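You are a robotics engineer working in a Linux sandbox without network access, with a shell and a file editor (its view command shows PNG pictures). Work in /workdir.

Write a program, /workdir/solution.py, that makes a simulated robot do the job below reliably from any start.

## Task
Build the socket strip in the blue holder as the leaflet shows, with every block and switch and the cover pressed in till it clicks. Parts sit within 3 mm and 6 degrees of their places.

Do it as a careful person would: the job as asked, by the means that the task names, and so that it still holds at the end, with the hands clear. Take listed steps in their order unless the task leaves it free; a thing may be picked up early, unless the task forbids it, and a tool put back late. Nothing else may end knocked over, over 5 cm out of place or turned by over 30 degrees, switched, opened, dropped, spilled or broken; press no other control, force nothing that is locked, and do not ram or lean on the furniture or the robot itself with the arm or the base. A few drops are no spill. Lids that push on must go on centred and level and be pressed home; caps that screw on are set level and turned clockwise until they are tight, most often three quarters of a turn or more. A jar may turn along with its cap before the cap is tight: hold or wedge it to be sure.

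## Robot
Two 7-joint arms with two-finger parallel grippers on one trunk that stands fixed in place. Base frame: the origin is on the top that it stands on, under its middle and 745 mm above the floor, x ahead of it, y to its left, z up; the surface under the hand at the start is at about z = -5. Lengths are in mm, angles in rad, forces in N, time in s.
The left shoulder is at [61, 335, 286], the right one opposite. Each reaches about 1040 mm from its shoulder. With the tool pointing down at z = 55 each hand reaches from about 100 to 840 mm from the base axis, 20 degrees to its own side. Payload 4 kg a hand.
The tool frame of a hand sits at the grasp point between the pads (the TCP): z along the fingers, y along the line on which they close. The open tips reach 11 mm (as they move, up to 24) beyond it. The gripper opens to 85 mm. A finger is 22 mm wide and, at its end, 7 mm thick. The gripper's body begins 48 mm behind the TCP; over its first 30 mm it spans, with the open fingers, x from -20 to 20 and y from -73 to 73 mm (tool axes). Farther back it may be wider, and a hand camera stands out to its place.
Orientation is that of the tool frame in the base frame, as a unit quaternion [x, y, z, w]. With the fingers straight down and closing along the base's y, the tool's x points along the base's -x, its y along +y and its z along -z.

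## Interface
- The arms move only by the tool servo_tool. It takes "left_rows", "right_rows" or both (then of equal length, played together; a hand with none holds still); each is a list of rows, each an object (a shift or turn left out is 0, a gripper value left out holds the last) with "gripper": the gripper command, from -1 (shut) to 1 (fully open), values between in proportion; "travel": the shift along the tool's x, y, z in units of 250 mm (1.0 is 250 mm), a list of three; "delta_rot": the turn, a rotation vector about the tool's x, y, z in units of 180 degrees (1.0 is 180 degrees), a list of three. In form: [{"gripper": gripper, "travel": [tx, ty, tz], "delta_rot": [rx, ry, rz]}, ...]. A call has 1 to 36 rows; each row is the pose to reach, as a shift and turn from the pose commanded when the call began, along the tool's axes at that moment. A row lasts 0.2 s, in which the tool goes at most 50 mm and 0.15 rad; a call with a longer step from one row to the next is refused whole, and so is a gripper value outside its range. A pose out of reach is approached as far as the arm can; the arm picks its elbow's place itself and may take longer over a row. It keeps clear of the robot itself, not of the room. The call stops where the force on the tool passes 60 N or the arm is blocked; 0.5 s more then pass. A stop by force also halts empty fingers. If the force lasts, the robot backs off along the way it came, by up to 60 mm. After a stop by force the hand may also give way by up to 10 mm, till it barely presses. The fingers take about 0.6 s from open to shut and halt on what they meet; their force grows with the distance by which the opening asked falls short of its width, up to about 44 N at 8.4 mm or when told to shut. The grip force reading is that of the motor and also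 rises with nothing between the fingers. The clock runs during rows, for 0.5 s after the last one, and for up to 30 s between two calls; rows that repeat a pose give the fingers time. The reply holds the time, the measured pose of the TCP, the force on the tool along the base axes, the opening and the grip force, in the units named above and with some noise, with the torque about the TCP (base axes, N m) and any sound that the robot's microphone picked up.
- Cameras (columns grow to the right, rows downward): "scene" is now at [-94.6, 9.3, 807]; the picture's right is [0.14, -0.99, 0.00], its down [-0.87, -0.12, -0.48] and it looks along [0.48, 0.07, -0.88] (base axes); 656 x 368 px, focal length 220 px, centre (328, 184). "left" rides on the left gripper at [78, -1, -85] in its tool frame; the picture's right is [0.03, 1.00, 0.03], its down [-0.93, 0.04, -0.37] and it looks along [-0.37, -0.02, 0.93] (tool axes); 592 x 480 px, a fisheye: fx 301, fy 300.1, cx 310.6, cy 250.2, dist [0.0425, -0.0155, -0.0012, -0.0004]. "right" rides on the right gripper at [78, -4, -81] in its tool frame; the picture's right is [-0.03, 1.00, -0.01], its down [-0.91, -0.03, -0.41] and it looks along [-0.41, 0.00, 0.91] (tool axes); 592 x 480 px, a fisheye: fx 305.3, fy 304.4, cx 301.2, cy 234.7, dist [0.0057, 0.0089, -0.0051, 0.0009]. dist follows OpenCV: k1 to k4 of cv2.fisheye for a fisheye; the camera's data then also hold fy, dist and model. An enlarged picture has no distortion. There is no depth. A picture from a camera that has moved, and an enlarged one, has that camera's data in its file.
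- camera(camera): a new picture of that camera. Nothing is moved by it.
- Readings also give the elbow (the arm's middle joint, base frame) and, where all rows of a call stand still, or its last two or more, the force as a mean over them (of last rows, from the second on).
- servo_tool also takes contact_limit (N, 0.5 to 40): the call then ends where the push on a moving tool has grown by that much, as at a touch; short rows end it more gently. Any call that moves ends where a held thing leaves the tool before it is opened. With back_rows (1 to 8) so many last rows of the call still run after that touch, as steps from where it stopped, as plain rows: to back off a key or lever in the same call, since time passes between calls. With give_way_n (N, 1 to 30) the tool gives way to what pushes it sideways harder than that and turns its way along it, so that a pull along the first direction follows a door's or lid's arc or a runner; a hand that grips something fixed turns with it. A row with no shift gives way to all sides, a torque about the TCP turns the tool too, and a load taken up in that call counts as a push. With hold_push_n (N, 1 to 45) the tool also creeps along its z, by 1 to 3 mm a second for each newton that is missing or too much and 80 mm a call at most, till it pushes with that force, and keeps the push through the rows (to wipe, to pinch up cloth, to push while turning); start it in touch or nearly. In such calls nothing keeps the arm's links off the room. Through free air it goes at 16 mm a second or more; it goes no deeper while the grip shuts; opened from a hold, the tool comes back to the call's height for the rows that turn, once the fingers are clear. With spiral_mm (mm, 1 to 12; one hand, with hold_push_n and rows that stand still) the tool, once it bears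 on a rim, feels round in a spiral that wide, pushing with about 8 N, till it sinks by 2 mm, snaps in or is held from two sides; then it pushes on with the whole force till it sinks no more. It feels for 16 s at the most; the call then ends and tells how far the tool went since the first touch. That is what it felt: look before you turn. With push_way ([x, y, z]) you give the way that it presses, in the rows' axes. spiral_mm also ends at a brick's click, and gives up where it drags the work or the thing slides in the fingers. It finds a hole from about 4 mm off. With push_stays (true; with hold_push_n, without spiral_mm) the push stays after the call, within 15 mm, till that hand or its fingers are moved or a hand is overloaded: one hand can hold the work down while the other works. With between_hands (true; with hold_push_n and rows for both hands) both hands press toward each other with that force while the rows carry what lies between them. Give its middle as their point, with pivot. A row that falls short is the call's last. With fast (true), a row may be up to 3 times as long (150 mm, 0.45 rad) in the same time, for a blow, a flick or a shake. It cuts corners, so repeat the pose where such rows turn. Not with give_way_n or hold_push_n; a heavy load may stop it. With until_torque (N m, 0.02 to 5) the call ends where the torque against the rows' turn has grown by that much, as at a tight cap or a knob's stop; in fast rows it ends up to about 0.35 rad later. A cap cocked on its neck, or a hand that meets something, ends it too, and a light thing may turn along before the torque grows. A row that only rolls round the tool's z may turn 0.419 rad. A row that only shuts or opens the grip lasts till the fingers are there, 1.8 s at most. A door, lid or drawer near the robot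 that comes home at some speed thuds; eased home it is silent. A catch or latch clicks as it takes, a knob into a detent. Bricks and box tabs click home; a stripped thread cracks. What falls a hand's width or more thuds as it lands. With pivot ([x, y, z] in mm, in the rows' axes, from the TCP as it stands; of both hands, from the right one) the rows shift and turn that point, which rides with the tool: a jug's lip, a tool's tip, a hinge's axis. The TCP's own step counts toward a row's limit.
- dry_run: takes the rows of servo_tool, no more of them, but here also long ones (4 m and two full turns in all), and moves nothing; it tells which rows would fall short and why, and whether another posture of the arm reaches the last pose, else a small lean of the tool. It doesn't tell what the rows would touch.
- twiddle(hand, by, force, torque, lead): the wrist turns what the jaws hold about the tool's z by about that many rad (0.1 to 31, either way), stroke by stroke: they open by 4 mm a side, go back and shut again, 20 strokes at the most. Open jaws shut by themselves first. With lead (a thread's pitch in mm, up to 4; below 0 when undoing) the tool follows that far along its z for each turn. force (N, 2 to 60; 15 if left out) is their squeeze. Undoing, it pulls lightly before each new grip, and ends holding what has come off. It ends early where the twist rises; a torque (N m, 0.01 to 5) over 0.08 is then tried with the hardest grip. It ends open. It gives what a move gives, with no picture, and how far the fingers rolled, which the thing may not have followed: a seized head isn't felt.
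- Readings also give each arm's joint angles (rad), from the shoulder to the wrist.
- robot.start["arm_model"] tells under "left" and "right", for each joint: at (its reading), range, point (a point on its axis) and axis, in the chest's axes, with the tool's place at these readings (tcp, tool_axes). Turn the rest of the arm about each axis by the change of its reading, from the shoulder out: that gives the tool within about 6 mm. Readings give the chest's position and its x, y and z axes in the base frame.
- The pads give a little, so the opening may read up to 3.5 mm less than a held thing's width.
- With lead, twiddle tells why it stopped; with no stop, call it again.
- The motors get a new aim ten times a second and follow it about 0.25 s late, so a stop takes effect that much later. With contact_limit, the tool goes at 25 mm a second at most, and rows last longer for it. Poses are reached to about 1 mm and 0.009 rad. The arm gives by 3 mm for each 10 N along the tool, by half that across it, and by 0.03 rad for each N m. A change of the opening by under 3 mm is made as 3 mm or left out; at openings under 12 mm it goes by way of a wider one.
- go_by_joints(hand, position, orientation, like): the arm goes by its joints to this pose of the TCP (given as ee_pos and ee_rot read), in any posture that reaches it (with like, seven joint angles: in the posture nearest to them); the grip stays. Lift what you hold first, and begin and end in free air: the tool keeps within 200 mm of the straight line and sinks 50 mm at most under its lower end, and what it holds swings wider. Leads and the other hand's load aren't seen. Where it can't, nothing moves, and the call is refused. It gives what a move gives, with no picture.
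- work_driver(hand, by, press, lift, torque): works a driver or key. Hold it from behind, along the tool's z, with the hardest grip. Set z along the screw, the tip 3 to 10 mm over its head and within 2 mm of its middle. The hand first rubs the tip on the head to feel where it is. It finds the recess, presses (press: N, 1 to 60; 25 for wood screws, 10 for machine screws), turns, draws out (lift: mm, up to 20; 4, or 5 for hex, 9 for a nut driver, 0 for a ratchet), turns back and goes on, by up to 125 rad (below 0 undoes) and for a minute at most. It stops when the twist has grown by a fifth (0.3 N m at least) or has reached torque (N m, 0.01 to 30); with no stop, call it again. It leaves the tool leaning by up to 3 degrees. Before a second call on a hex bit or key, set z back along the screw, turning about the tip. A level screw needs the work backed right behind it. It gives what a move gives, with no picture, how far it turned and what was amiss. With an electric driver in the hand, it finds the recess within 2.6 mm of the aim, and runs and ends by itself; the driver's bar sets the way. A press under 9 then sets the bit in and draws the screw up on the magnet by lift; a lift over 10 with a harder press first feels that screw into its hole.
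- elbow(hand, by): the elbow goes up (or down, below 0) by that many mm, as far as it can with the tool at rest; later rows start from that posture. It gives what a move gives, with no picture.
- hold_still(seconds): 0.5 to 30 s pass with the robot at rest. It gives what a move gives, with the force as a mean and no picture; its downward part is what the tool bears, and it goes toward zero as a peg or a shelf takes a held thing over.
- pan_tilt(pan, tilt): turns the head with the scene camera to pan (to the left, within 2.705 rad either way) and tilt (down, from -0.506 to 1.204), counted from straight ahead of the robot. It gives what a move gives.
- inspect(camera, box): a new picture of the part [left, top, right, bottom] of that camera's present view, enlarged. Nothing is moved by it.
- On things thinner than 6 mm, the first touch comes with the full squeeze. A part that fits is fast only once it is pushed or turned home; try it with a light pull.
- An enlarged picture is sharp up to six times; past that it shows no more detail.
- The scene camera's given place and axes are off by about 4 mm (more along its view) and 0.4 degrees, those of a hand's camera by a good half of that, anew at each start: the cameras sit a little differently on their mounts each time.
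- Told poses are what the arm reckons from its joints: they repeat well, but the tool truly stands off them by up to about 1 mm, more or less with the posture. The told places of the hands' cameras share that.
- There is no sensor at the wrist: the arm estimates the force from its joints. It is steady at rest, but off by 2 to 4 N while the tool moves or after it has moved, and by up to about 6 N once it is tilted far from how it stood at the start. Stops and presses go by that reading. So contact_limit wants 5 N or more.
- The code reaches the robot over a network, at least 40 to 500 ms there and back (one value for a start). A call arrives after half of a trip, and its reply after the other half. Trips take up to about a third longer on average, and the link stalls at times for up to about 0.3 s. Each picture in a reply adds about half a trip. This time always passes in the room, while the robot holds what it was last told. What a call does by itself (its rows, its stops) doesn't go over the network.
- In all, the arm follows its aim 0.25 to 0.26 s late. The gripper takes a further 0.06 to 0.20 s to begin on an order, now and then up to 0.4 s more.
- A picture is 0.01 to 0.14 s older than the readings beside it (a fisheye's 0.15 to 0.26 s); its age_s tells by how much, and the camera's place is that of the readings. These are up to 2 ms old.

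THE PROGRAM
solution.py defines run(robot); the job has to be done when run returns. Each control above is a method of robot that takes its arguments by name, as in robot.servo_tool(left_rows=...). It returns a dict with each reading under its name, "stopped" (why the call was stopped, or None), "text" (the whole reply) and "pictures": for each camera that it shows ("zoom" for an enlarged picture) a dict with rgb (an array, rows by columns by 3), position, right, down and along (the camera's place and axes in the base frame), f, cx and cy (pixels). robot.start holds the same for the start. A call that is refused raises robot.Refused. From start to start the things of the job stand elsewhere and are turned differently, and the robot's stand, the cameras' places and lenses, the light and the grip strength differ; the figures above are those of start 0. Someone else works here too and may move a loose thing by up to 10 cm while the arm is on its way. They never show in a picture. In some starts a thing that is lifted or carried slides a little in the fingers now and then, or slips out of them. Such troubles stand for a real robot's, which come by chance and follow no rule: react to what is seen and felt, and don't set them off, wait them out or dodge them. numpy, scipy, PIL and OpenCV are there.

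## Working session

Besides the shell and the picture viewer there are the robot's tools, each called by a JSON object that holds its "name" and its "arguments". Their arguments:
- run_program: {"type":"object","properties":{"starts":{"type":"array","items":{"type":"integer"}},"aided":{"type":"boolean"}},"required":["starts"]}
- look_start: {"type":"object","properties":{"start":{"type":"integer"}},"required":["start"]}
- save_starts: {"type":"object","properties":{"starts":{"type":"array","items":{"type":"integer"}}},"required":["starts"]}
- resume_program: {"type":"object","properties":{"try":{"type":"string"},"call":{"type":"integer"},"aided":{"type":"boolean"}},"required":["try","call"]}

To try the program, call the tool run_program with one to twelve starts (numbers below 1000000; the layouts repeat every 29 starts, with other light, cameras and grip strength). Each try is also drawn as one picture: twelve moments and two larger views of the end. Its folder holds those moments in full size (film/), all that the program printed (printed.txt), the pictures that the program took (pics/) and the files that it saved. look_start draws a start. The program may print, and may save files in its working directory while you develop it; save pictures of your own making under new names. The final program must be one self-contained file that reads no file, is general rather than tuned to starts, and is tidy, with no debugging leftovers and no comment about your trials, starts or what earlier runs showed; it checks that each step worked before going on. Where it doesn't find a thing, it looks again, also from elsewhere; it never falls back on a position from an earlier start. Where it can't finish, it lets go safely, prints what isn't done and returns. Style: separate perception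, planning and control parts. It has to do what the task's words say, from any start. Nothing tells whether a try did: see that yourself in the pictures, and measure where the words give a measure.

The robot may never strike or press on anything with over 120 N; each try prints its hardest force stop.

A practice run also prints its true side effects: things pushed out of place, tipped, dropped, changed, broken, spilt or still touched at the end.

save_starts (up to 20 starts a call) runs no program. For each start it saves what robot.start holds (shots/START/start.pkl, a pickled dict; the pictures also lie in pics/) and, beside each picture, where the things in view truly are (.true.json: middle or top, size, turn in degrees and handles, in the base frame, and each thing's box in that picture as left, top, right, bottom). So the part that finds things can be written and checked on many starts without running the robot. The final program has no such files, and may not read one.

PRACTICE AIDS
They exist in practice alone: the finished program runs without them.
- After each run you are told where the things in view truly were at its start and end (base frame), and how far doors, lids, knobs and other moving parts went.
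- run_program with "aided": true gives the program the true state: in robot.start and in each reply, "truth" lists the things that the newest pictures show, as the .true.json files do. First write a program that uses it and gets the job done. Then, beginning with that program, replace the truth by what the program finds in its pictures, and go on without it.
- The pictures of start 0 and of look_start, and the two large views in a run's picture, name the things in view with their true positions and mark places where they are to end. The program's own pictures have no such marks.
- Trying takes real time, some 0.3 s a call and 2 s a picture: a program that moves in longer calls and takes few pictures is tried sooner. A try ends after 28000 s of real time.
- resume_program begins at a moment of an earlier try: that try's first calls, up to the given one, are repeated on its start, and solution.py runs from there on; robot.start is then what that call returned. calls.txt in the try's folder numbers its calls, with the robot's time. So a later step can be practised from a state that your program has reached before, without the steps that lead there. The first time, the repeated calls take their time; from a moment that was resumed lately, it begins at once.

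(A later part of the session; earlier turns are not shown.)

```bash
cd /workdir && cat src/40_bench.py; cat dev/common.py dev/show.py dev/ed.py dev/prelude.py; cat dev/rep.sh dev/ctx.sh
```

```text
# ======================================================================
# Perception: what is where on the bench
# ======================================================================

BUILD_ORDER = ("rail", "mains", "fuse", "breaker", "lamp", "outlet", "switch", "charger", "cover")
SEARCH_RADIUS = 100.0
WALL = Box.between((-20, -2000, 0), (900, 2000, 1500))


class Thing:
    """Something on the bench; its pose is None while it is not known where it is.

    A part of the strip also has a seat, its pose in the base's frame, which it first enters and then is pressed into.
    A stray part has fallen, and may lie at any angle."""

    def __init__(self, kind, shape, colour=None):
        self.kind, self.shape, self.colour = kind, shape, colour
        self.seat, self.seated = Pose(), False
        self.lose(Pose((*(TABLE_LOW + TABLE_HIGH) / 2, 0), turn(EZ * QUARTER)))

    def lose(self, last_pose):
        """Forgets how the thing lies; leads are the spots round which to search for it, the likeliest first."""
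        self.pose, self.last_pose = None, last_pose
        self.examined = self.entered = self.stray = False
        spots = last_pose.p[:2] + 0.9 * SEARCH_RADIUS * np.array(sorted(product(range(-4, 5), repeat=2), key=np.linalg.norm))
        self.leads = [spot for spot in spots if (spot > TABLE_LOW).all() and (spot < TABLE_HIGH).all()]

    def update(self, pose, seen):
        if seen:
            self.pose = pose
        elif self.pose:
            self.lose(self.pose)

    def __str__(self):
        return f"{self.colour} {self.kind}" if self.colour else self.kind

    def solids(self):
        return [box.placed(self.pose) for box in self.shape.solids] if self.pose else []

    def hides_its_top(self):
        """Whether this is a lying block of which it is not yet known which end is the top."""
        return not (self.examined or self.stray) and self.pose.R[2, 2] < 0.7

    def overlaps(self, other, pose):
        """Whether another thing in that pose would take the same room as this one."""
        core = other.shape.body.grown(-4).placed(pose)
        return any(min(box.distance(pose.p), core.distance(box.surface(4)).min()) < 0 for box in self.solids())


class Bench:
    """The table with the kit and whatever else stands on it."""

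    def __init__(self):
        self.scale, self.table_z, self.wall, self.clutter = 1.0, NOMINAL_TABLE_Z, None, Clutter()
        self.base, self.rack = Thing("base", base_shape()), Thing("rack", rack_shape())
        self.leaflet, self.cover = Thing("leaflet", leaflet_shape()), Thing("cover", cover_shape())
        self.rails = [Thing("rail", rail_shape()) for _ in range(2)]
        self.blocks = [Thing(kind, block_shape(kind, None)) for kind in POCKETS if kind != "switch"]
        self.blocks += [Thing("switch", block_shape("switch", colour), colour) for colour in SWITCH_COLOURS]
        self.parts = [*self.rails, *self.blocks, self.cover]
        self.kit = [self.base, self.rack, *self.parts]
        self.order, self.in_doubt, self.touched = [], True, False

    def known(self):
        return [thing for thing in self.kit if thing.pose]

    def seat_of(self, thing):
        return self.base.pose @ thing.seat

    def solids(self, but=()):
        return [box for thing in (self.leaflet, *self.kit) if thing not in but for box in thing.solids()]

    def assembly(self):
        """The shape of the base with what has been built into it."""
        return assembly_shape([(self.base.shape, Pose())] + [(part.shape, part.seat) for part in self.parts if part.seated])

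    def rescale(self, scale):
        self.scale = scale
        for thing in self.kit:
            thing.shape = thing.shape.at_scale(scale)

    def assign_seats(self, colours):
        """Gives each part its seat and its turn, with the switches in this order."""
        free, colours = list(self.parts), iter(colours)
        seats = [("rail", (0, y, FLOOR_Z + RAIL_HALF[2])) for y in (-SLOT_Y, SLOT_Y)]
        seats += [(kind, (x, 0, FLOOR_Z + BLOCK_TOP)) for kind, x in zip(POCKETS, pocket_middles())]
        seats += [("cover", (0, 0, LIP_Z + COVER_HALF[2]))]
        for kind, place in sorted(seats, key=lambda seat: BUILD_ORDER.index(seat[0])):
            name = f"{next(colours)} switch" if kind == "switch" else kind
            part = free.pop([str(part) for part in free].index(name))
            part.seat = Pose(np.multiply(place, self.scale))
            self.order.append(part)

    def take_stock(self, views):
        """Finds everything in the views of a survey; tells whether the fixtures are known."""
        for view in views:
            view.grey = table_grey([other for other in views if other.side == view.side])
        if len(views) < 4 or not (self.base.pose or self.find_fixtures(views)):
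            return False
        for view in views:
            view.block([WALL.placed(self.wall), *self.leaflet.solids()])
        self.find_parts(views)
        if not self.order:
            self.adjust(views, [thing for thing in self.known() if thing not in self.rails], (4, 3, 2, 1.5, 1))
            self.find_rails(views)
        self.map_clutter(views)
        self.in_doubt = False
        return True

    def map_clutter(self, views):
        columns = [box for side in SIDES for box in Chain(side).column]
        self.clutter.map(views, [*self.solids(), *MAST, *columns], self.table_z)

    def find_fixtures(self, views):
        """Finds the base, the rack and the leaflet, and with them the kit's scale; tells whether it did."""
        score, base, scale = rough_base(views)
        self.rescale(scale)
        fits = [(score, base), find_flat(views, self.rack.shape, self.table_z + self.rack.shape.half[2]),
                find_leaflet(views, base, self.wall, self.table_z)]
        if min(score for score, _ in fits) > LEAST_LIKENESS:
            self.base.pose, self.rack.pose, self.leaflet.pose = (pose for _, pose in fits)
            self.adjust(views, [self.base, self.rack], (8, 6, 4, 3, 2, 1.5))
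        return self.base.pose is not None

    def adjust(self, views, things, reaches):
        """Fits the things, the kit's scale, the table's height and the tilt of each camera all together."""
        pairs = [(view, k) for view in views for k, thing in enumerate(things)
                 if len(thing.shape.edges_in(view, thing.pose)) > 20]
        spread = [0 if self.touched else 8, 0.03] + [0.005, 0.005, 0.001] * 2
        spread += [value for thing in things for value in (8, 8, 8 / thing.shape.half.max())]

        def error(view, x):
            return np.r_[0, 0, 0, x[2:5] if view.side == "left" else x[5:8]]

        def posed(k, x):
            (*shift, yaw), pose = x[8:].reshape(-1, 3)[k], things[k].pose
            return pose.turned(EZ * yaw).moved([*shift, x[0] + x[1] * (pose.p[2] - self.table_z)])

        def model(i, x):
            view, k = pairs[i]
            return things[k].shape.edges_in(view, posed(k, x)), posed(k, x)

        def place(i, x, points):
            view, k = pairs[i]
            return as_seen(view.tool, error(view, x), posed(k, x)(points * (1 + x[1])))

        x, _ = fit_edges([view for view, _ in pairs], model, place, spread, reaches)
        for view in views:
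            view.camera = view.tool.nudged(error(view, x)) @ view.tool.inverse() @ view.camera
        for k, thing in enumerate(things):
            thing.pose = posed(k, x)
        self.table_z += x[0]
        self.rescale(self.scale * (1 + x[1]))

    def level(self, rise):
        """Corrects all heights by what a touch has shown."""
        self.table_z, self.touched = self.table_z + rise, True
        for thing in self.known():
            thing.pose = thing.pose.raised(rise)

    def find_parts(self, views):
        """Checks that the loose parts are where they were, and searches for the others."""
        for part in (*self.blocks, self.cover):
            if part.pose and not (part.entered or part.stray):
                score, pose = best_fit(views, part.shape, [part.pose], (4, 3, 2, 1.5))
                part.update(pose, score > GOOD_LIKENESS and pose.gap(part.pose)[0] < 5)
        places = table_places(4, self.table_z)
        islands, sightings = island_map(views, places), []
        lost = [part for part in self.blocks if not part.pose]
        for part in {str(part): part for part in lost}.values():
            fits = block_sightings(views, part.shape, part.colour or KEY_PAINTS[part.kind], places, islands)
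            sightings += [(*fit, twin) for fit in fits for twin in lost if str(twin) == str(part)]
        if not self.cover.pose:
            sightings.append((*find_flat(views, self.cover.shape, self.table_z + self.cover.shape.half[2]), self.cover))
        for score, pose, part in sorted(sightings, key=lambda sighting: -sighting[0]):
            if score > LEAST_LIKENESS and not part.pose and not any(other.overlaps(part, pose) for other in self.kit):
                part.pose = pose

    def find_rails(self, views):
        for rail, y in zip(self.rails, (RACK_SLOT_Y, -RACK_SLOT_Y)):
            slot = self.rack.pose @ Pose(np.array([0, y, RACK_RAIL_Z]) * self.scale)
            rail.update(slot, outline_match(sharpest(views, slot.p, 5), rail.shape, slot) > LEAST_LIKENESS)

    def find_stray(self, part, views, spot):
        """Searches close views round a spot for a part that may lie on or against other things."""
        solids, thinnest = self.solids(), part.shape.half.min()
        views = [view.behind(box.grown(-2) for box in solids) for view in views]
        heights = self.table_z + np.arange(2, 60, 5)
        places = grid(*[np.arange(v - SEARCH_RADIUS, v + SEARCH_RADIUS, 4) for v in spot[:2]], heights).reshape(-1, 3)
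        gaps = np.min([places[:, 2] - self.table_z, *(box.distance(places) for box in solids)], 0)
        places = places[(gaps > max(-2, thinnest - 12)) & (gaps < thinnest + 16)]
        for pose in stray_sightings(views, part.shape, part.last_pose, places):
            log('stray', part, len(views), pose.p, pose.R[2], self.has_room(part, pose))  #dbg
            if self.has_room(part, pose):
                part.pose, part.stray = pose, True
                part.entered = self.has_entered(part)
                return

    def has_room(self, part, pose):
        """Whether a part could lie in a pose without being inside the table or another thing."""
        sunk = part is not self.cover and min(box.distance(pose.p) for box in self.solids()) < -2
        if sunk or part.shape.body.placed(pose).corners()[:, 2].min() < self.table_z - 4:
            return False
        if part.shape.long:
            return all(pose.gap(other.pose)[0] > part.shape.half.min() for other in self.known())
        return not any(other.overlaps(part, pose) for other in (*self.blocks, *self.rails, self.rack))

    def has_entered(self, part):
        """Whether a part stands upright with its whole foot in its seat."""
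        offset = self.seat_of(part).inverse() @ part.pose
        foot = np.sort(self.base.pose.local(part.shape.body.placed(part.pose).corners())[:, 2])[:4]
        askew = min(abs(offset.R[0, 0]), offset.R[2, 2]) < np.cos(0.2)
        return not askew and np.abs(offset.p[:2]).max() < 4 and foot.max() < RIM_Z * self.scale

    def confirm(self, part, views):
        """Refines the pose of a part from close views; tells whether it is still there."""
        views, pose = [view.behind(self.solids(but=[part])) for view in views], part.pose
        keep('confirm', views, (str(part), pose, self.scale, part.entered, self.rack.pose))  #dbg
        if part in self.blocks and not part.stray:
            pose = sort_out_faces(views, part.shape, pose, 0.2 if part.examined else 0.0)
            top = part.shape.marks[part.shape.marks.points[:, 2] > 3]
            part.examined |= mark_evidence(views, part.shape, pose, top) > 0.2
        else:
            pose = fit_level(views, part.shape, pose, CLOSE_REACHES[2 * (part is not self.cover):])[0]
        score = outline_match(views, part.shape, pose)
        log('confirm', part, len(views), score, pose.p - part.pose.p, np.degrees(pose.gap(part.pose)[1]), part.examined, 'at', pose.p)  #dbg
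        part.update(pose, score > LEAST_LIKENESS)
        return bool(part.pose)

    def confirm_base(self, views, blockers):
        """Refines the pose of the base from close views; tells whether they show it."""
        views, shape = [view.behind(blockers) for view in views], self.assembly()
        keep('base', views, (shape, self.base.pose))  #dbg
        pose, share = fit_pose(views, shape, self.base.pose, (2, 2, 0, 0, 0, 0.003), CLOSE_REACHES[1:])
        log('base', len(views), share, pose.p - self.base.pose.p, np.degrees(heading(pose.R[:, 0])), 'at', pose.p)  #dbg
        if share > 0.25:
            self.base.pose = pose
        return share > 0.25


def read_leaflet(view, leaflet):
    """The order of the switches' colours in the leaflet's view from above, or None if it is unclear."""
    channels = np.array([list(PAINTS).index(colour) for colour in SWITCH_COLOURS])
    shifts, patch = grid((-4, 0, 4), range(-12, 13), [0]).reshape(-1, 3), grid((-2, 0, 2), (-1, 1), [0]).reshape(-1, 3)
    points = leaflet(shifts[:, None, None] + np.array(LEAFLET_SWITCH_SPOTS)[:, None] + patch)
    shares = np.array([view.read(view.paints, channel, points).mean(-1) for channel in channels])
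    scores = {order: shares[order, :, range(4)].mean(0).max() for order in permutations(range(4))}
    best, second = sorted(scores, key=scores.get, reverse=True)[:2]
    log('leaflet',best,scores[best],scores[second])  #dbg
    return [SWITCH_COLOURS[k] for k in best] if scores[best] > max(0.5, scores[second] + 0.15) else None


import os; os.environ["OMP_NUM_THREADS"]=os.environ["OPENBLAS_NUM_THREADS"]="1"
import glob,pickle,json,sys,os,time
_src=''.join(open(f).read() for f in sorted(glob.glob('/workdir/src/*.py')))
open('/tmp/whole.py','w').write(_src)
exec(compile(_src,'/tmp/whole.py','exec'))
np.set_printoptions(precision=2,suppress=True,linewidth=170)
def L(f): 
    p=pickle.load(open(f,'rb'))['pictures']; return p.get('zoom') or list(p.values())[0]
def draw(img,view,pts,col=(0,255,0),r=1):
    for u,v in view.project(pts): 
        if abs(u)<5000 and abs(v)<5000: cv2.circle(img,(int(round(u*8)),int(round(v*8))),int(r*8),col,-1,cv2.LINE_AA,3)
    return img
def img(view): return np.ascontiguousarray(view.rgb.clip(0,255).astype(np.uint8))
def mont(ims,n,out='/tmp/m.png',sc=1,names=None):
    H=max(i.shape[0] for i in ims); W=max(i.shape[1] for i in ims); t=[]
    for k,i in enumerate(ims):
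        a=np.zeros((H,W,3),np.uint8); a[:i.shape[0],:i.shape[1]]=i if i.ndim==3 else i[...,None]
        a=cv2.resize(a,None,fx=sc,fy=sc,interpolation=cv2.INTER_AREA if sc<1 else cv2.INTER_CUBIC)
        if names: cv2.putText(a,str(names[k]),(3,14),0,0.45,(0,0,0),3);cv2.putText(a,str(names[k]),(3,14),0,0.45,(255,255,0),1)
        t.append(a)
    while len(t)%n: t.append(t[0]*0)
    cv2.imwrite(out,np.vstack([np.hstack(t[i:i+n]) for i in range(0,len(t),n)])[...,::-1])
def tri(obs):
    A=np.zeros((3,3)); b=np.zeros(3); rays=[]
    for v,px in obs:
        d=unit(v.camera.R@np.append((np.array(px,float)-v.centre)/v.f,1)); M=np.eye(3)-np.outer(d,d); A+=M; b+=M@v.camera.p; rays.append((M,v.camera.p))
    p=np.linalg.solve(A,b); return p,max(np.linalg.norm(M@(p-c)) for M,c in rays)
def drawbox(im,v,box,col=(0,255,0)):
    c=v.project(box.corners())
    for i in range(8):
        for j in(1,2,4):
            if not i&j and np.abs(c[[i,i|j]]).max()<5000: cv2.line(im,tuple((c[i]*8).astype(int).tolist()),tuple((c[i|j]*8).astype(int).tolist()),col,1,cv2.LINE_AA,3)
    return im
def truth_of(d):
    th={}
    for r in [v[2] for v in d['views']]+[d['zoom'],d['scene']]:
        for t in r.get('truth',[]): th[(t['name'],tuple(t['centre']))]=t
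    return list(th.values())
def unflat(o):
    if isinstance(o,dict):
        d={k:unflat(x) for k,x in o.items()}
        if '__c' in d:
            c=globals()[d.pop('__c')]; r=c.__new__(c); r.__dict__.update(d)
            if 'rgb' in d: r.rgb=r.rgb.astype(np.uint8); r.softened={}
            if 'blockers' in d:
                r.side=r.source; r.depths=np.full(r.size[::-1]//2+1,np.inf,np.float32)
            return r
        return d
    if isinstance(o,(list,tuple)): return [unflat(x) for x in o]
    return o
def U(f): return unflat(pickle.load(open(f,'rb')))
def S(s):
    d=U(f'/workdir/data/s{s}.pkl')
    for h in('left','right'):
        v,tool,op,mount=d['cal'][h]; v.tool=tool; x,sh=camera_error(v,op)
        for w in d['views']:
            if w.source==h: w.tool=w.camera@mount.inverse(); w.camera=w.camera.nudged(x); w.block(w.blockers)
    th={(t['name'],tuple(t['centre'])):t for t in d['truth']}
    return d['views'][:8],list(th.values())
def pmap(f,xs):
    import multiprocessing as mp
    cv2.setNumThreads(1)
    with mp.get_context('fork').Pool(2) as p: return p.map(f,xs,1)
def S1(s):
    views,tr=S(s); cams,*r=pickle.load(open(f'/tmp/st{s}.pkl','rb'))
    for v,c in zip(views,cams): v.camera=c
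    return views,tr,*r

def topmap(b,views):
    c=b.clutter; h=((c.gaps<0)*np.arange(1,c.gaps.shape[2]+1)).max(2)*c.STEP
    pl=table_places(2,b.table_z,TABLE_LOW-120,TABLE_HIGH+60); num=0;den=1e-9
    for v in views:
        w=v.within(v.project(pl),2)*(v.shows(pl)+.02)*(v.camera.p[2]/np.linalg.norm(pl-v.camera.p,axis=-1))**60; num=num+w[...,None]*v.sample(v.project(pl)); den=den+w[...,None]
    im=(num/np.maximum(den-1e-9,1e-30)).astype(np.uint8); H=cv2.resize(h,im.shape[1::-1],interpolation=0); col=cv2.applyColorMap(np.clip(H*.9,0,255).astype(np.uint8),cv2.COLORMAP_JET)[...,::-1]
    im[H>0]=im[H>0]*.4+col[H>0]*.6
    for t in [b.leaflet]+b.kit:
        for bx in t.solids()[:1]: cv2.polylines(im,[cv2.convexHull(((bx.corners()[:,:2]-pl[0,0,:2])/2)[:,::-1].round().astype(np.int32))],True,(0,255,0))
    return im[::-1,::-1]
def report(b,tr):
    out=[]
    for p in b.blocks+[b.cover]:
        T=np.array([t['centre'] for t in tr if (p.colour or p.kind)+' ' in t['name']+' '])
        out.append(p.pose.p-T[np.linalg.norm(T-p.pose.p,axis=1).argmin()] if p.pose else np.ones(3)*99)
    out=np.array(out); e=np.linalg.norm(out,axis=1); return out.mean(0),e.max().round(1),str((b.blocks+[b.cover])[e.argmax()])
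def log(*a): print(*[round(float(x),2) if isinstance(x,(float,np.floating)) else x for x in a],flush=True)
def keep(*a): pass
def K(run,n):
    f=glob.glob(f'/workdir/runs/{run}/k{int(n):03d}*.pkl')[0]; d=U(f); d['kind']=os.path.basename(f)[4:-4]
    for v in d['views']: v.depths=v.depths.astype(np.float32)
    return d
def shape_of(name,scale):
    w=name.split(); return (rail_shape() if name=='rail' else cover_shape() if name=='cover' else block_shape(w[-1],w[0] if len(w)>1 else None)).at_scale(scale)
def overlay(v,shape,pose,col=(0,255,0),im=None): return draw(img(v) if im is None else im,v,pose(shape.edges_in(v,pose).points),col,1.2)
def wall_of(s):
    j=json.load(open(f'/workdir/shots/{int(s)%29}/pics/000_scene.true.json')); j=j if isinstance(j,list) else j.get('things',j)
    r=[t for t in j if 'rail' in t['name']]
    return Pose(np.mean([t['centre'] for t in r],0)*[1,1,0]).turned(EZ*np.radians(r[0]['yaw']+90))@Pose(402*EX)
def first_survey(run):
    return K(run,os.path.basename(sorted(glob.glob(f'/workdir/runs/{run}/k*survey.pkl'))[0])[1:4])['views']
def bench_of(run):
    V=first_survey(run); b=Bench(); b.wall=wall_of(run.split('start')[1]); b.take_stock(V); return b,V
exec(open('/workdir/dev/common.py').read())
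ims=[];names=[]; cols=3; sc=.8
for a in sys.argv[1:]:
    if a[0]=='c': cols=int(a[1:]); continue
    if a[0]=='s': sc=float(a[1:]); continue
    if '_' in a: run=a; continue
    d=K(run,a); V=d['views']; e=d['extra']
    if d['kind']=='base': shape,pose=e[:2]; pose=fit_pose(V,shape,pose,(2,2,.7,0,0,.003),CLOSE_REACHES[1:])[0]
    if d['kind']=='hold': shape,h=e; pose=V[0].tool@(fit_hold(V,shape,h) or h).inverse()
    if d['kind']=='confirm': shape=shape_of(e[0],e[2]); pose=fit_level(V,shape,e[1],CLOSE_REACHES,2.*e[3])[0]
    for v in V: ims.append(overlay(v,shape,pose) if d['kind'] in('base','hold','confirm') else img(v)); names.append(f"{run} {a} {d['kind']}")
mont(ims,cols,sc=sc,names=names)
def sub(f,a,b,n=1):
    p='/workdir/src/'+[x for x in __import__('os').listdir('/workdir/src') if x.startswith(f)][0]; s=open(p).read()
    assert s.count(a)>=1,(f,a)
    assert n==0 or s.count(a)==n,(f,a,s.count(a))
    open(p,'w').write(s.replace(a,b))
def between(f,a,b,new):
    p='/workdir/src/'+[x for x in __import__('os').listdir('/workdir/src') if x.startswith(f)][0]; s=open(p).read()
    i=s.index(a); j=s.index(b,i+1) if b else len(s)
    open(p,'w').write(s[:i]+new+s[j:])

import pickle, time, traceback, zlib
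np.set_printoptions(precision=2, suppress=True, linewidth=200, legacy='1.25')
_T = [0.0, time.time(), 0, []]
def log(*a):
    with open('log.txt', 'a') as f:
        print(f'[{_T[0]:.0f} {time.time()-_T[1]:.0f} c{Spy.n}]', *[round(float(x), 2) if isinstance(x, (float, np.floating)) else x for x in a], file=f)
def _flat(o):
    if type(o).__name__ in ('View', 'Pose', 'Box', 'Edges', 'Shape', 'Thing'):
        d = {k: _flat(x) for k, x in o.__dict__.items() if k not in ('tones', 'bare', 'paints', 'slopes', 'softened')}
        if 'rgb' in d: d['rgb'] = d['rgb'].astype(np.uint8); d['depths'] = d['depths'].astype(np.float16)
        return dict(d, __c=type(o).__name__)
    if type(o).__name__ == 'Bench':
        return dict(scale=o.scale, table_z=o.table_z, things=[(_flat(t.pose), _flat(t.seat), t.examined, t.entered, t.seated) for t in [o.leaflet] + o.kit])
    if isinstance(o, dict): return {k: _flat(x) for k, x in o.items()}
    if isinstance(o, (list, tuple)): return [_flat(x) for x in o]
    return o
def keep(name, views, extra):
    _T[2] += 1; log('keep', f'k{_T[2]:03d}{name}')
    pickle.dump(_flat(dict(views=views, extra=extra, truth=_T[3])), open(f'k{_T[2]:03d}{name}.pkl', 'wb'))
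class Spy:
    n = 0
    def __init__(s, r): s.r = r; s.start = r.start; s.Refused = r.Refused
    def __getattr__(s, k):
        def f(**kw):
            try: r = getattr(s.r, k)(**kw)
            except s.r.Refused as e: log('REFUSED', k, e); raise
            Spy.n += 1; _T[0] = r.get('time', _T[0])
            if r.get('stopped') or r.get('heard'): log('EVENT', k, str(r.get('stopped'))[:150], r.get('heard'))
            if k == 'inspect' and r.get('truth'):
                _T[3] = r['truth']
            return r
        return f
#!/bin/bash
# summary of a batch
for d in $(ls -d /workdir/runs/$1_start* | sort -V); do echo "== $(basename $d) $(tail -n1 $d/log.txt | cut -d']' -f1)] $(tail -n 2 $d/printed.txt | tr '\n' ' ' | cut -c1-110)"; grep -E "SETBACK|REFUSED|groped|EVENT.*stopped" $d/log.txt | sed 's/; the commanded.*//; s/servo_tool //' | cut -c1-${3:-130} | head -${2:-12}; done
#!/bin/bash
# ctx.sh run pattern before after [max]
grep -vE "bench|[-]- |faces" /workdir/runs/$1/log.txt | sed -E 's/^\[[0-9]+ [0-9]+ /[/; s/; the commanded.*//; s/ +/ /g' | awk '/ keep /{k=$3; next} {print $0, k; k=""}' | grep -E -m ${5:-9} -B$3 -A$4 "$2" | cut -c1-${W:-170}
```

```bash
cd /workdir && cat src/60_arm.py; tail -n 75 runs/052_start151/log.txt | cut -c1-210
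```

```text
# ======================================================================
# Control: one arm
# ======================================================================

TOUCH_FORCE, MOST_HELD_PUSH = 10.0, 45.0
NUDGE, LIGHT_PRESS, FAIR_PRESS, PRESS_IN_GRIP, FIRM_PRESS = 12, 16, 24, 38, 52
PRESS_STAGES = (8, 12, 16, 20, 24, 28, 33, 39, 45, 52)
GIVE_PER_NEWTON, MOST_GIVE, MOST_SLIDE = 0.3, 45.0, 2.5
OUT_OF_REACH = "out of reach"


class Setback(Exception):
    """A step did not work out."""


class Arm:
    """Moves one arm and keeps track of its commanded pose (aim) and of its readings."""

    def __init__(self, robot, side):
        self.robot, self.side, self.chain = robot, side, Chain(side)
        self.clicked, self.calibrated, self.bumps, self.grey = False, False, 0, PLAIN_GREY
        self.note(robot.start)
        self.aim = self.tool
        self.optics = robot.camera(camera=side)["pictures"][side]
        self.mount = self.told_mount = self.tool.inverse() @ Lens.told_pose(self.optics)

    def note(self, reply):
        position, rotation, joints, opening = (
            reply[f"{self.side}_{name}"] for name in ("ee_pos", "ee_rot", "joint angles", "width"))
        self.tool = Pose(position, Rotation.from_quat(rotation).as_matrix())
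        self.q, self.opening = np.array(joints) * self.chain.signs, np.clip(opening, 0, FULL_OPENING + 0.5)
        self.force = reply[f"{self.side}_wrist_force"]  #dbg
        self.clicked |= any(sound in str(reply.get("heard")) for sound in ("snap", "click"))

    def play(self, poses, **options):
        """Runs one row to each pose."""
        for first in range(0, len(poses), 36):
            batch = poses[first:first + 36]
            steps = [self.aim.inverse() @ pose for pose in batch]
            rows = [{"travel": (step.p / 250).tolist(), "delta_rot": (rotvec_of(step.R) / np.pi).tolist()}
                    for step in steps]
            reply = self.robot.servo_tool(**{f"{self.side}_rows": rows}, **options)
            self.conclude(reply, batch[-1])

    def conclude(self, reply, aim):
        self.note(reply)
        self.aim = aim
        if reply["stopped"] or OUT_OF_REACH in reply["text"]:
            self.aim = self.tool
            raise Setback(f"the {self.side} arm fell short: {reply['stopped'] or OUT_OF_REACH}")

    def move(self, *poses, pace=18.0, **options):
        """Goes in straight lines through these poses, pace mm a row."""
        rows = []
        for a, b in zip((self.aim, *poses), poses):
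            distance, angle = a.gap(b)
            steps = int(max(distance / pace, angle / 0.08)) + 1
            rows += [a.towards(b, (k + 1) / steps) for k in range(steps)]
        self.play(rows, **options)

    def feel(self, pose):
        """Goes to a pose slowly; a touch on the way is a setback."""
        self.move(pose, pace=5.0, contact_limit=TOUCH_FORCE)

    def settle(self):
        """Takes out what the arm misses its aim by."""
        pose = self.aim
        for _ in range(3):
            if np.greater(self.tool.gap(pose), (0.5, 0.004)).any():
                self.aim = pose.towards(self.tool, 0.8)
                self.play([pose, pose])

    def push(self, most, deepest):
        """Presses straight down, harder and harder up to a force or till it clicks, and tells how low the tool got.

        The arm bends aside under load, which would wedge a block, so each stage takes that out; the last one rocks.
        The push also ends where the fingertips slide off or sink too deep."""
        self.clicked, spot = False, self.aim(FINGERTIPS)
        with suppress(Setback):
            for force in PRESS_STAGES:
                miss = spot - self.tool(FINGERTIPS)
                if self.clicked or force > most or np.hypot(*miss[:2]) > MOST_SLIDE or miss[2] > deepest:
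                    break
                aim = self.aim.moved(miss * (0.8, 0.8, 0))
                if force > MOST_HELD_PUSH:
                    aim = aim.raised((MOST_HELD_PUSH - force) * GIVE_PER_NEWTON)
                    self.play([aim] * 3 + [aim.moved(way(3 * EX)) for way in yaws(30)] + [aim] * 2)
                else:
                    self.play([aim] * 5, hold_push_n=force, push_way=(-aim.R[2]).tolist())
                log('push', force, self.tool.p, self.force, self.clicked, (spot - self.tool(FINGERTIPS))[:2])  #dbg
        self.aim = lowest = self.tool
        with suppress(Setback):
            self.move(lowest.raised(MOST_GIVE), pace=8.0)
        self.aim = self.tool
        return lowest

    def grope(self, force):
        """Feels round with what the hand holds till that sinks into a hole, and then pushes it on."""
        with suppress(Setback):
            self.play([self.aim] * 2, hold_push_n=force, spiral_mm=4.5, push_way=(-self.aim.R[2]).tolist())
        self.aim = self.tool

    def ease(self):
        """Takes the load off what the hand holds, so that it does not jump when it is let go."""
        for _ in range(3):
            with suppress(Setback):
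                if self.tool.gap(self.aim)[0] > 0.6:
                    self.move(self.tool)

    def is_caught(self):
        """Whether the hand holds a thing that sits in a hole: barely lifted, it does not follow to any side."""
        if self.is_empty():
            return False
        self.ease()
        start, height, reached = self.aim, self.tool.p[2], []
        for _ in range(15):
            if self.tool.p[2] < height + 0.7:
                self.move(self.aim.raised(1))
        for pose in [self.aim.moved(way(4 * EX)) for way in yaws(90)] + [start]:
            self.move(pose, pace=2.0)
            reached.append(self.tool.p[:2])
        log('caught', np.ptp(reached, axis=0))  #dbg
        return np.ptp(reached, axis=0).max() < 4.5

    def travel(self, q, splits=2):
        """Goes into a posture by the joints, in shorter stages where the robot refuses the whole way."""
        pose = self.chain.tool(q)
        try:
            reply = self.robot.go_by_joints(hand=self.side, position=pose.p.tolist(),
                                            orientation=Rotation.from_matrix(pose.R).as_quat().tolist(),
                                            like=(q * self.chain.signs).tolist())
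            self.bumps += any(word in str(reply["stopped"]) for word in ("force", "blocked"))
            self.conclude(reply, pose)
        except self.robot.Refused:
            log('refusal', self.side, self.q, q, self.tool.p, pose.p)  #dbg
            if not splits:
                return self.move(pose)
            self.travel((self.q + q) / 2, splits - 1)
            self.travel(q, splits - 1)

    def grip(self, opening):
        rows = [{"gripper": float(2 * min(opening, FULL_OPENING) / FULL_OPENING - 1)}]
        self.note(self.robot.servo_tool(**{f"{self.side}_rows": rows}))

    def is_empty(self):
        return self.opening < 0.9

    def holds(self, width):
        return not self.is_empty() and width - 3.5 < self.opening < width + 1.5

    def picture(self, box):
        self.note(self.robot.hold_still(seconds=0.5))
        picture = self.robot.inspect(camera=self.side, box=[int(edge) for edge in box])["pictures"]["zoom"]
        self.tool = Lens.told_pose(picture) @ self.told_mount.inverse()
        fingers = [finger.grown(0.7).placed(self.tool) for finger in finger_boxes(self.opening)]
        view = View(picture, self.side, self.tool, self.mount, self.grey)
        return view.block([*fingers, *self.chain.stand(self.q), *MAST])

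    def look(self, spots, radius):
        """An enlarged view round each of the spots that the camera takes in."""
        lens, views = Lens(self.optics, self.tool @ self.mount), []
        for spot in spots:
            if lens.within(lens.project(spot), 10):
                half = np.clip(lens.f[0] * radius / np.linalg.norm(spot - lens.camera.p), 50, 150)
                middle = np.clip(lens.project(spot), half, lens.size - half)
                views.append(self.picture([*(middle - half), *(middle + half)]))
        return views

    def calibrate(self):
        """Corrects the camera's place on the hand by its view of the open fingers."""
        self.grip(FULL_OPENING)
        pixels = Lens(self.optics, self.mount).project(pad_edges(FULL_OPENING).points * [1.5, 1.15, 1.3])
        error, share = camera_error(self.picture([*pixels.min(0) - 5, *pixels.max(0) + 5]), self.opening)
        log('cal', self.side, error, share)  #dbg
        if share > 0.75:
            self.mount, self.calibrated = self.mount.nudged(error), True


[2173 1919 c1249] confirm cover 3 0.88 [-0.57  1.54 -0.  ] 0.01 False at [380.84 330.74   9.44]
[2182 1924 c1256] grip 58.42 58.0
[2198 1949 c1267] keep k110hold
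[2198 1950 c1267] hold [(0.82, [-1.0, 0.1, 0.9], 0.1), (0.75, [-1.5, 0.2, 1.4], -0.1)]
[2203 1958 c1274] keep k111base
[2203 1958 c1274] base 3 0.0 [0. 0. 0.] -84.88 at [180.96 296.61  11.25]
[2222 1987 c1285] SETBACK the base is not where it was
[2224 1988 c1286] -- cover
[2305 2033 c1315] keep k112survey
[2305 2037 c1315] bench 100.38 -7.12 [('base', [181.0, 296.6, 11.2]), ('rack', [267.5, 305.1, -1.0]), ('rail', [158.1, 294.2, 10.8]), ('rail', [202.5, 297.8, 10.8]), ('mains', [165.2, 464.8, 17.9]), ('fuse', [1
[2305 2037 c1315] -- cover
[2305 2040 c1315] route cover 116.06 2 [('l', 27, 58, 16, 380, 329), ('l', 27, 58, 16, 181, 297)]
[2323 2051 c1323] keep k113confirm
[2323 2051 c1323] confirm cover 3 0.76 [-0.24  3.03 -0.  ] 0.03 False at [379.85 331.67   9.44]
[2332 2056 c1330] grip 58.42 58.4
[2348 2086 c1341] keep k114hold
[2348 2086 c1341] hold [(0.64, [-0.8, -0.0, 0.9], 0.2), (0.72, [-2.4, 0.1, 2.2], 0.1)]
[2353 2096 c1348] keep k115base
[2353 2096 c1348] base 3 0.0 [0. 0. 0.] -84.88 at [180.96 296.61  11.25]
[2369 2122 c1356] SETBACK the base is not where it was
[2370 2123 c1357] -- cover
[2442 2164 c1386] keep k116survey
[2442 2168 c1386] bench 100.38 -7.12 [('base', [181.0, 296.6, 11.2]), ('rack', [267.5, 305.1, -1.0]), ('rail', [158.1, 294.2, 10.8]), ('rail', [202.5, 297.8, 10.8]), ('mains', [165.2, 464.8, 17.9]), ('fuse', [1
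[2442 2168 c1386] -- cover
[2442 2172 c1386] route cover 132.32 103 [('l', 40, 58, 8, 380, 329), ('l', 40, 58, 8, 181, 297)]
[2458 2180 c1392] keep k117confirm
[2458 2180 c1392] confirm cover 2 0.81 [-0.04  2.33 -0.  ] 0.21 False at [380.42 330.94   9.44]
[2464 2184 c1396] grip 58.42 58.0
[2480 2205 c1406] keep k118hold
[2480 2205 c1406] hold [(0.39, [-0.2, 0.2, -0.2], -0.3), (0.4, [7.9, -0.1, 0.1], -0.6)]
[2498 2225 c1412] EVENT servo_tool stopped in row 8 (left hand): the force on the tool changed by as much as was asked; the commanded pose now lies on the row's line, as far along as th None
[2499 2226 c1413] SETBACK the cover has slipped
[2501 2227 c1414] -- cover
[2577 2272 c1443] keep k119survey
[2577 2277 c1443] bench 100.38 -7.12 [('base', [181.0, 296.6, 11.2]), ('rack', [267.5, 305.1, -1.0]), ('rail', [158.1, 294.2, 10.8]), ('rail', [202.5, 297.8, 10.8]), ('mains', [165.2, 464.8, 17.9]), ('fuse', [1
[2577 2277 c1443] -- cover
[2577 2281 c1443] route cover 135.56 156 [('l', 27, 58, 16, 381, 329), ('l', 27, 58, 16, 181, 297)]
[2597 2293 c1451] keep k120confirm
[2597 2293 c1451] confirm cover 3 0.84 [-0.24  1.9  -0.  ] 0.04 False at [380.7  330.72   9.44]
[2606 2299 c1458] grip 58.42 58.4
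[2622 2327 c1469] keep k121hold
[2622 2328 c1469] hold [(0.4, [-0.4, 0.3, -0.1], -0.6), (0.31, [-0.4, 0.5, 1.2], 0.6)]
[2641 2360 c1480] SETBACK the cover has slipped
[2642 2361 c1481] -- cover
[2720 2404 c1510] keep k122survey
[2720 2408 c1510] bench 100.38 -7.12 [('base', [181.0, 296.6, 11.2]), ('rack', [267.5, 305.1, -1.0]), ('rail', [158.1, 294.2, 10.8]), ('rail', [202.5, 297.8, 10.8]), ('mains', [165.2, 464.8, 17.9]), ('fuse', [1
[2720 2408 c1510] -- cover
[2720 2412 c1510] route cover 139.71 168 [('l', 40, 58, 2, 381, 328), ('l', 40, 58, 2, 181, 297)]
[2743 2425 c1518] keep k123confirm
[2743 2425 c1518] confirm cover 3 0.88 [-0.05  1.02 -0.  ] 0.04 False at [380.74 328.75   9.44]
[2752 2430 c1525] grip 58.42 58.4
[2754 2438 c1526] REFUSED go_by_joints it found no way there; nothing moved
[2754 2438 c1526] refusal left [ 0.54  0.63  0.04  2.05  2.45 -1.03 -0.43] [ 0.09 -0.21  0.01  2.41  2.33 -0.23  1.13] [381.  340.5 107. ] [445.   319.68 294.79]
[2765 2447 c1528] REFUSED go_by_joints it found no way there; nothing moved
[2765 2447 c1528] refusal left [ 0.09 -0.21  0.01  2.41  2.36 -0.23  1.11] [-0.13 -0.3   0.01  2.5   1.55  0.26  0.9 ] [445.3 319.1 294.7] [437.65 363.12 325.08]
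[2771 2454 c1531] REFUSED go_by_joints it found no way there; nothing moved
[2771 2454 c1531] refusal left [-0.61 -0.22 -0.01  2.5   1.35  0.79  0.71] [-0.53 -0.3   0.    2.39 -1.58 -0.3  -1.67] [413.3 341.1 315.9] [454.5  202.47 383.83]
[2780 2464 c1532] REFUSED go_by_joints it found no way there; nothing moved
[2780 2464 c1532] refusal left [-0.59 -0.26  0.02  2.44 -0.1   0.26 -0.49] [-0.53 -0.3   0.    2.39 -1.58 -0.3  -1.67] [349.3 131.5 278.2] [454.5  202.47 383.83]
[2784 2468 c1533] REFUSED go_by_joints it found no way there; nothing moved
[2784 2468 c1533] refusal left [-0.57 -0.28  0.02  2.42 -0.87 -0.02 -1.04] [-0.53 -0.3   0.    2.39 -1.58 -0.3  -1.67] [413.6 117.  360.7] [454.5  202.47 383.83]
[2798 2486 c1542] keep k124hold
[2798 2486 c1542] hold [(0.93, [-0.0, -0.0, 1.4], 0.3), (0.85, [-0.1, -0.0, 1.7], 0.4)]
[2804 2493 c1549] keep k125base
[2804 2493 c1549] base 3 0.63 [-0.68  0.42  0.  ] -84.95 at [180.28 297.03  11.25]
[2813 2502 c1555] insert 11.85 3.85 [-0.09  0.31  3.66]
[2815 2504 c1557] -- cover
[2815 2504 c1557] press right 20.0 [-10.91   0.    18.75]
[2845 2520 c1567] push 8 [179.9 300.2  59.3] [-0.8, -3.6, 6.6] False [ 0.13 -0.54]
[2847 2523 c1568] push 12 [180.2 300.4  59. ] [-1.3, -5.0, 12.2] False [-0.2  -0.77]
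[2848 2526 c1569] push 16 [180.3 300.3  58.9] [-1.0, -5.1, 15.7] False [-0.3  -0.73]
[2850 2528 c1570] EVENT servo_tool None snap
[2850 2528 c1570] push 20 [180.3 300.3  58. ] [-1.1, -7.2, 19.4] True [-0.32 -0.9 ]
[2851 2530 c1571] EVENT servo_tool stopped in row 4 (right hand): the held thing left the tool; the commanded pose is now the measured one None
[2852 2531 c1572] proud -0.68
```

```bash
cd /workdir && python dev/show.py 052_start151 110 111 118 121 c4 s.7 2>&1 | tail -5
```

```text
hold [(0.82, [-1.0, 0.1, 0.9], 0.1), (0.75, [-1.5, 0.2, 1.4], -0.1)]
hold [(0.39, [-0.2, 0.2, -0.2], -0.3), (0.4, [7.9, -0.1, 0.1], -0.6)]
hold [(0.4, [-0.4, 0.3, -0.1], -0.6), (0.31, [-0.4, 0.5, 1.2], 0.6)]
```

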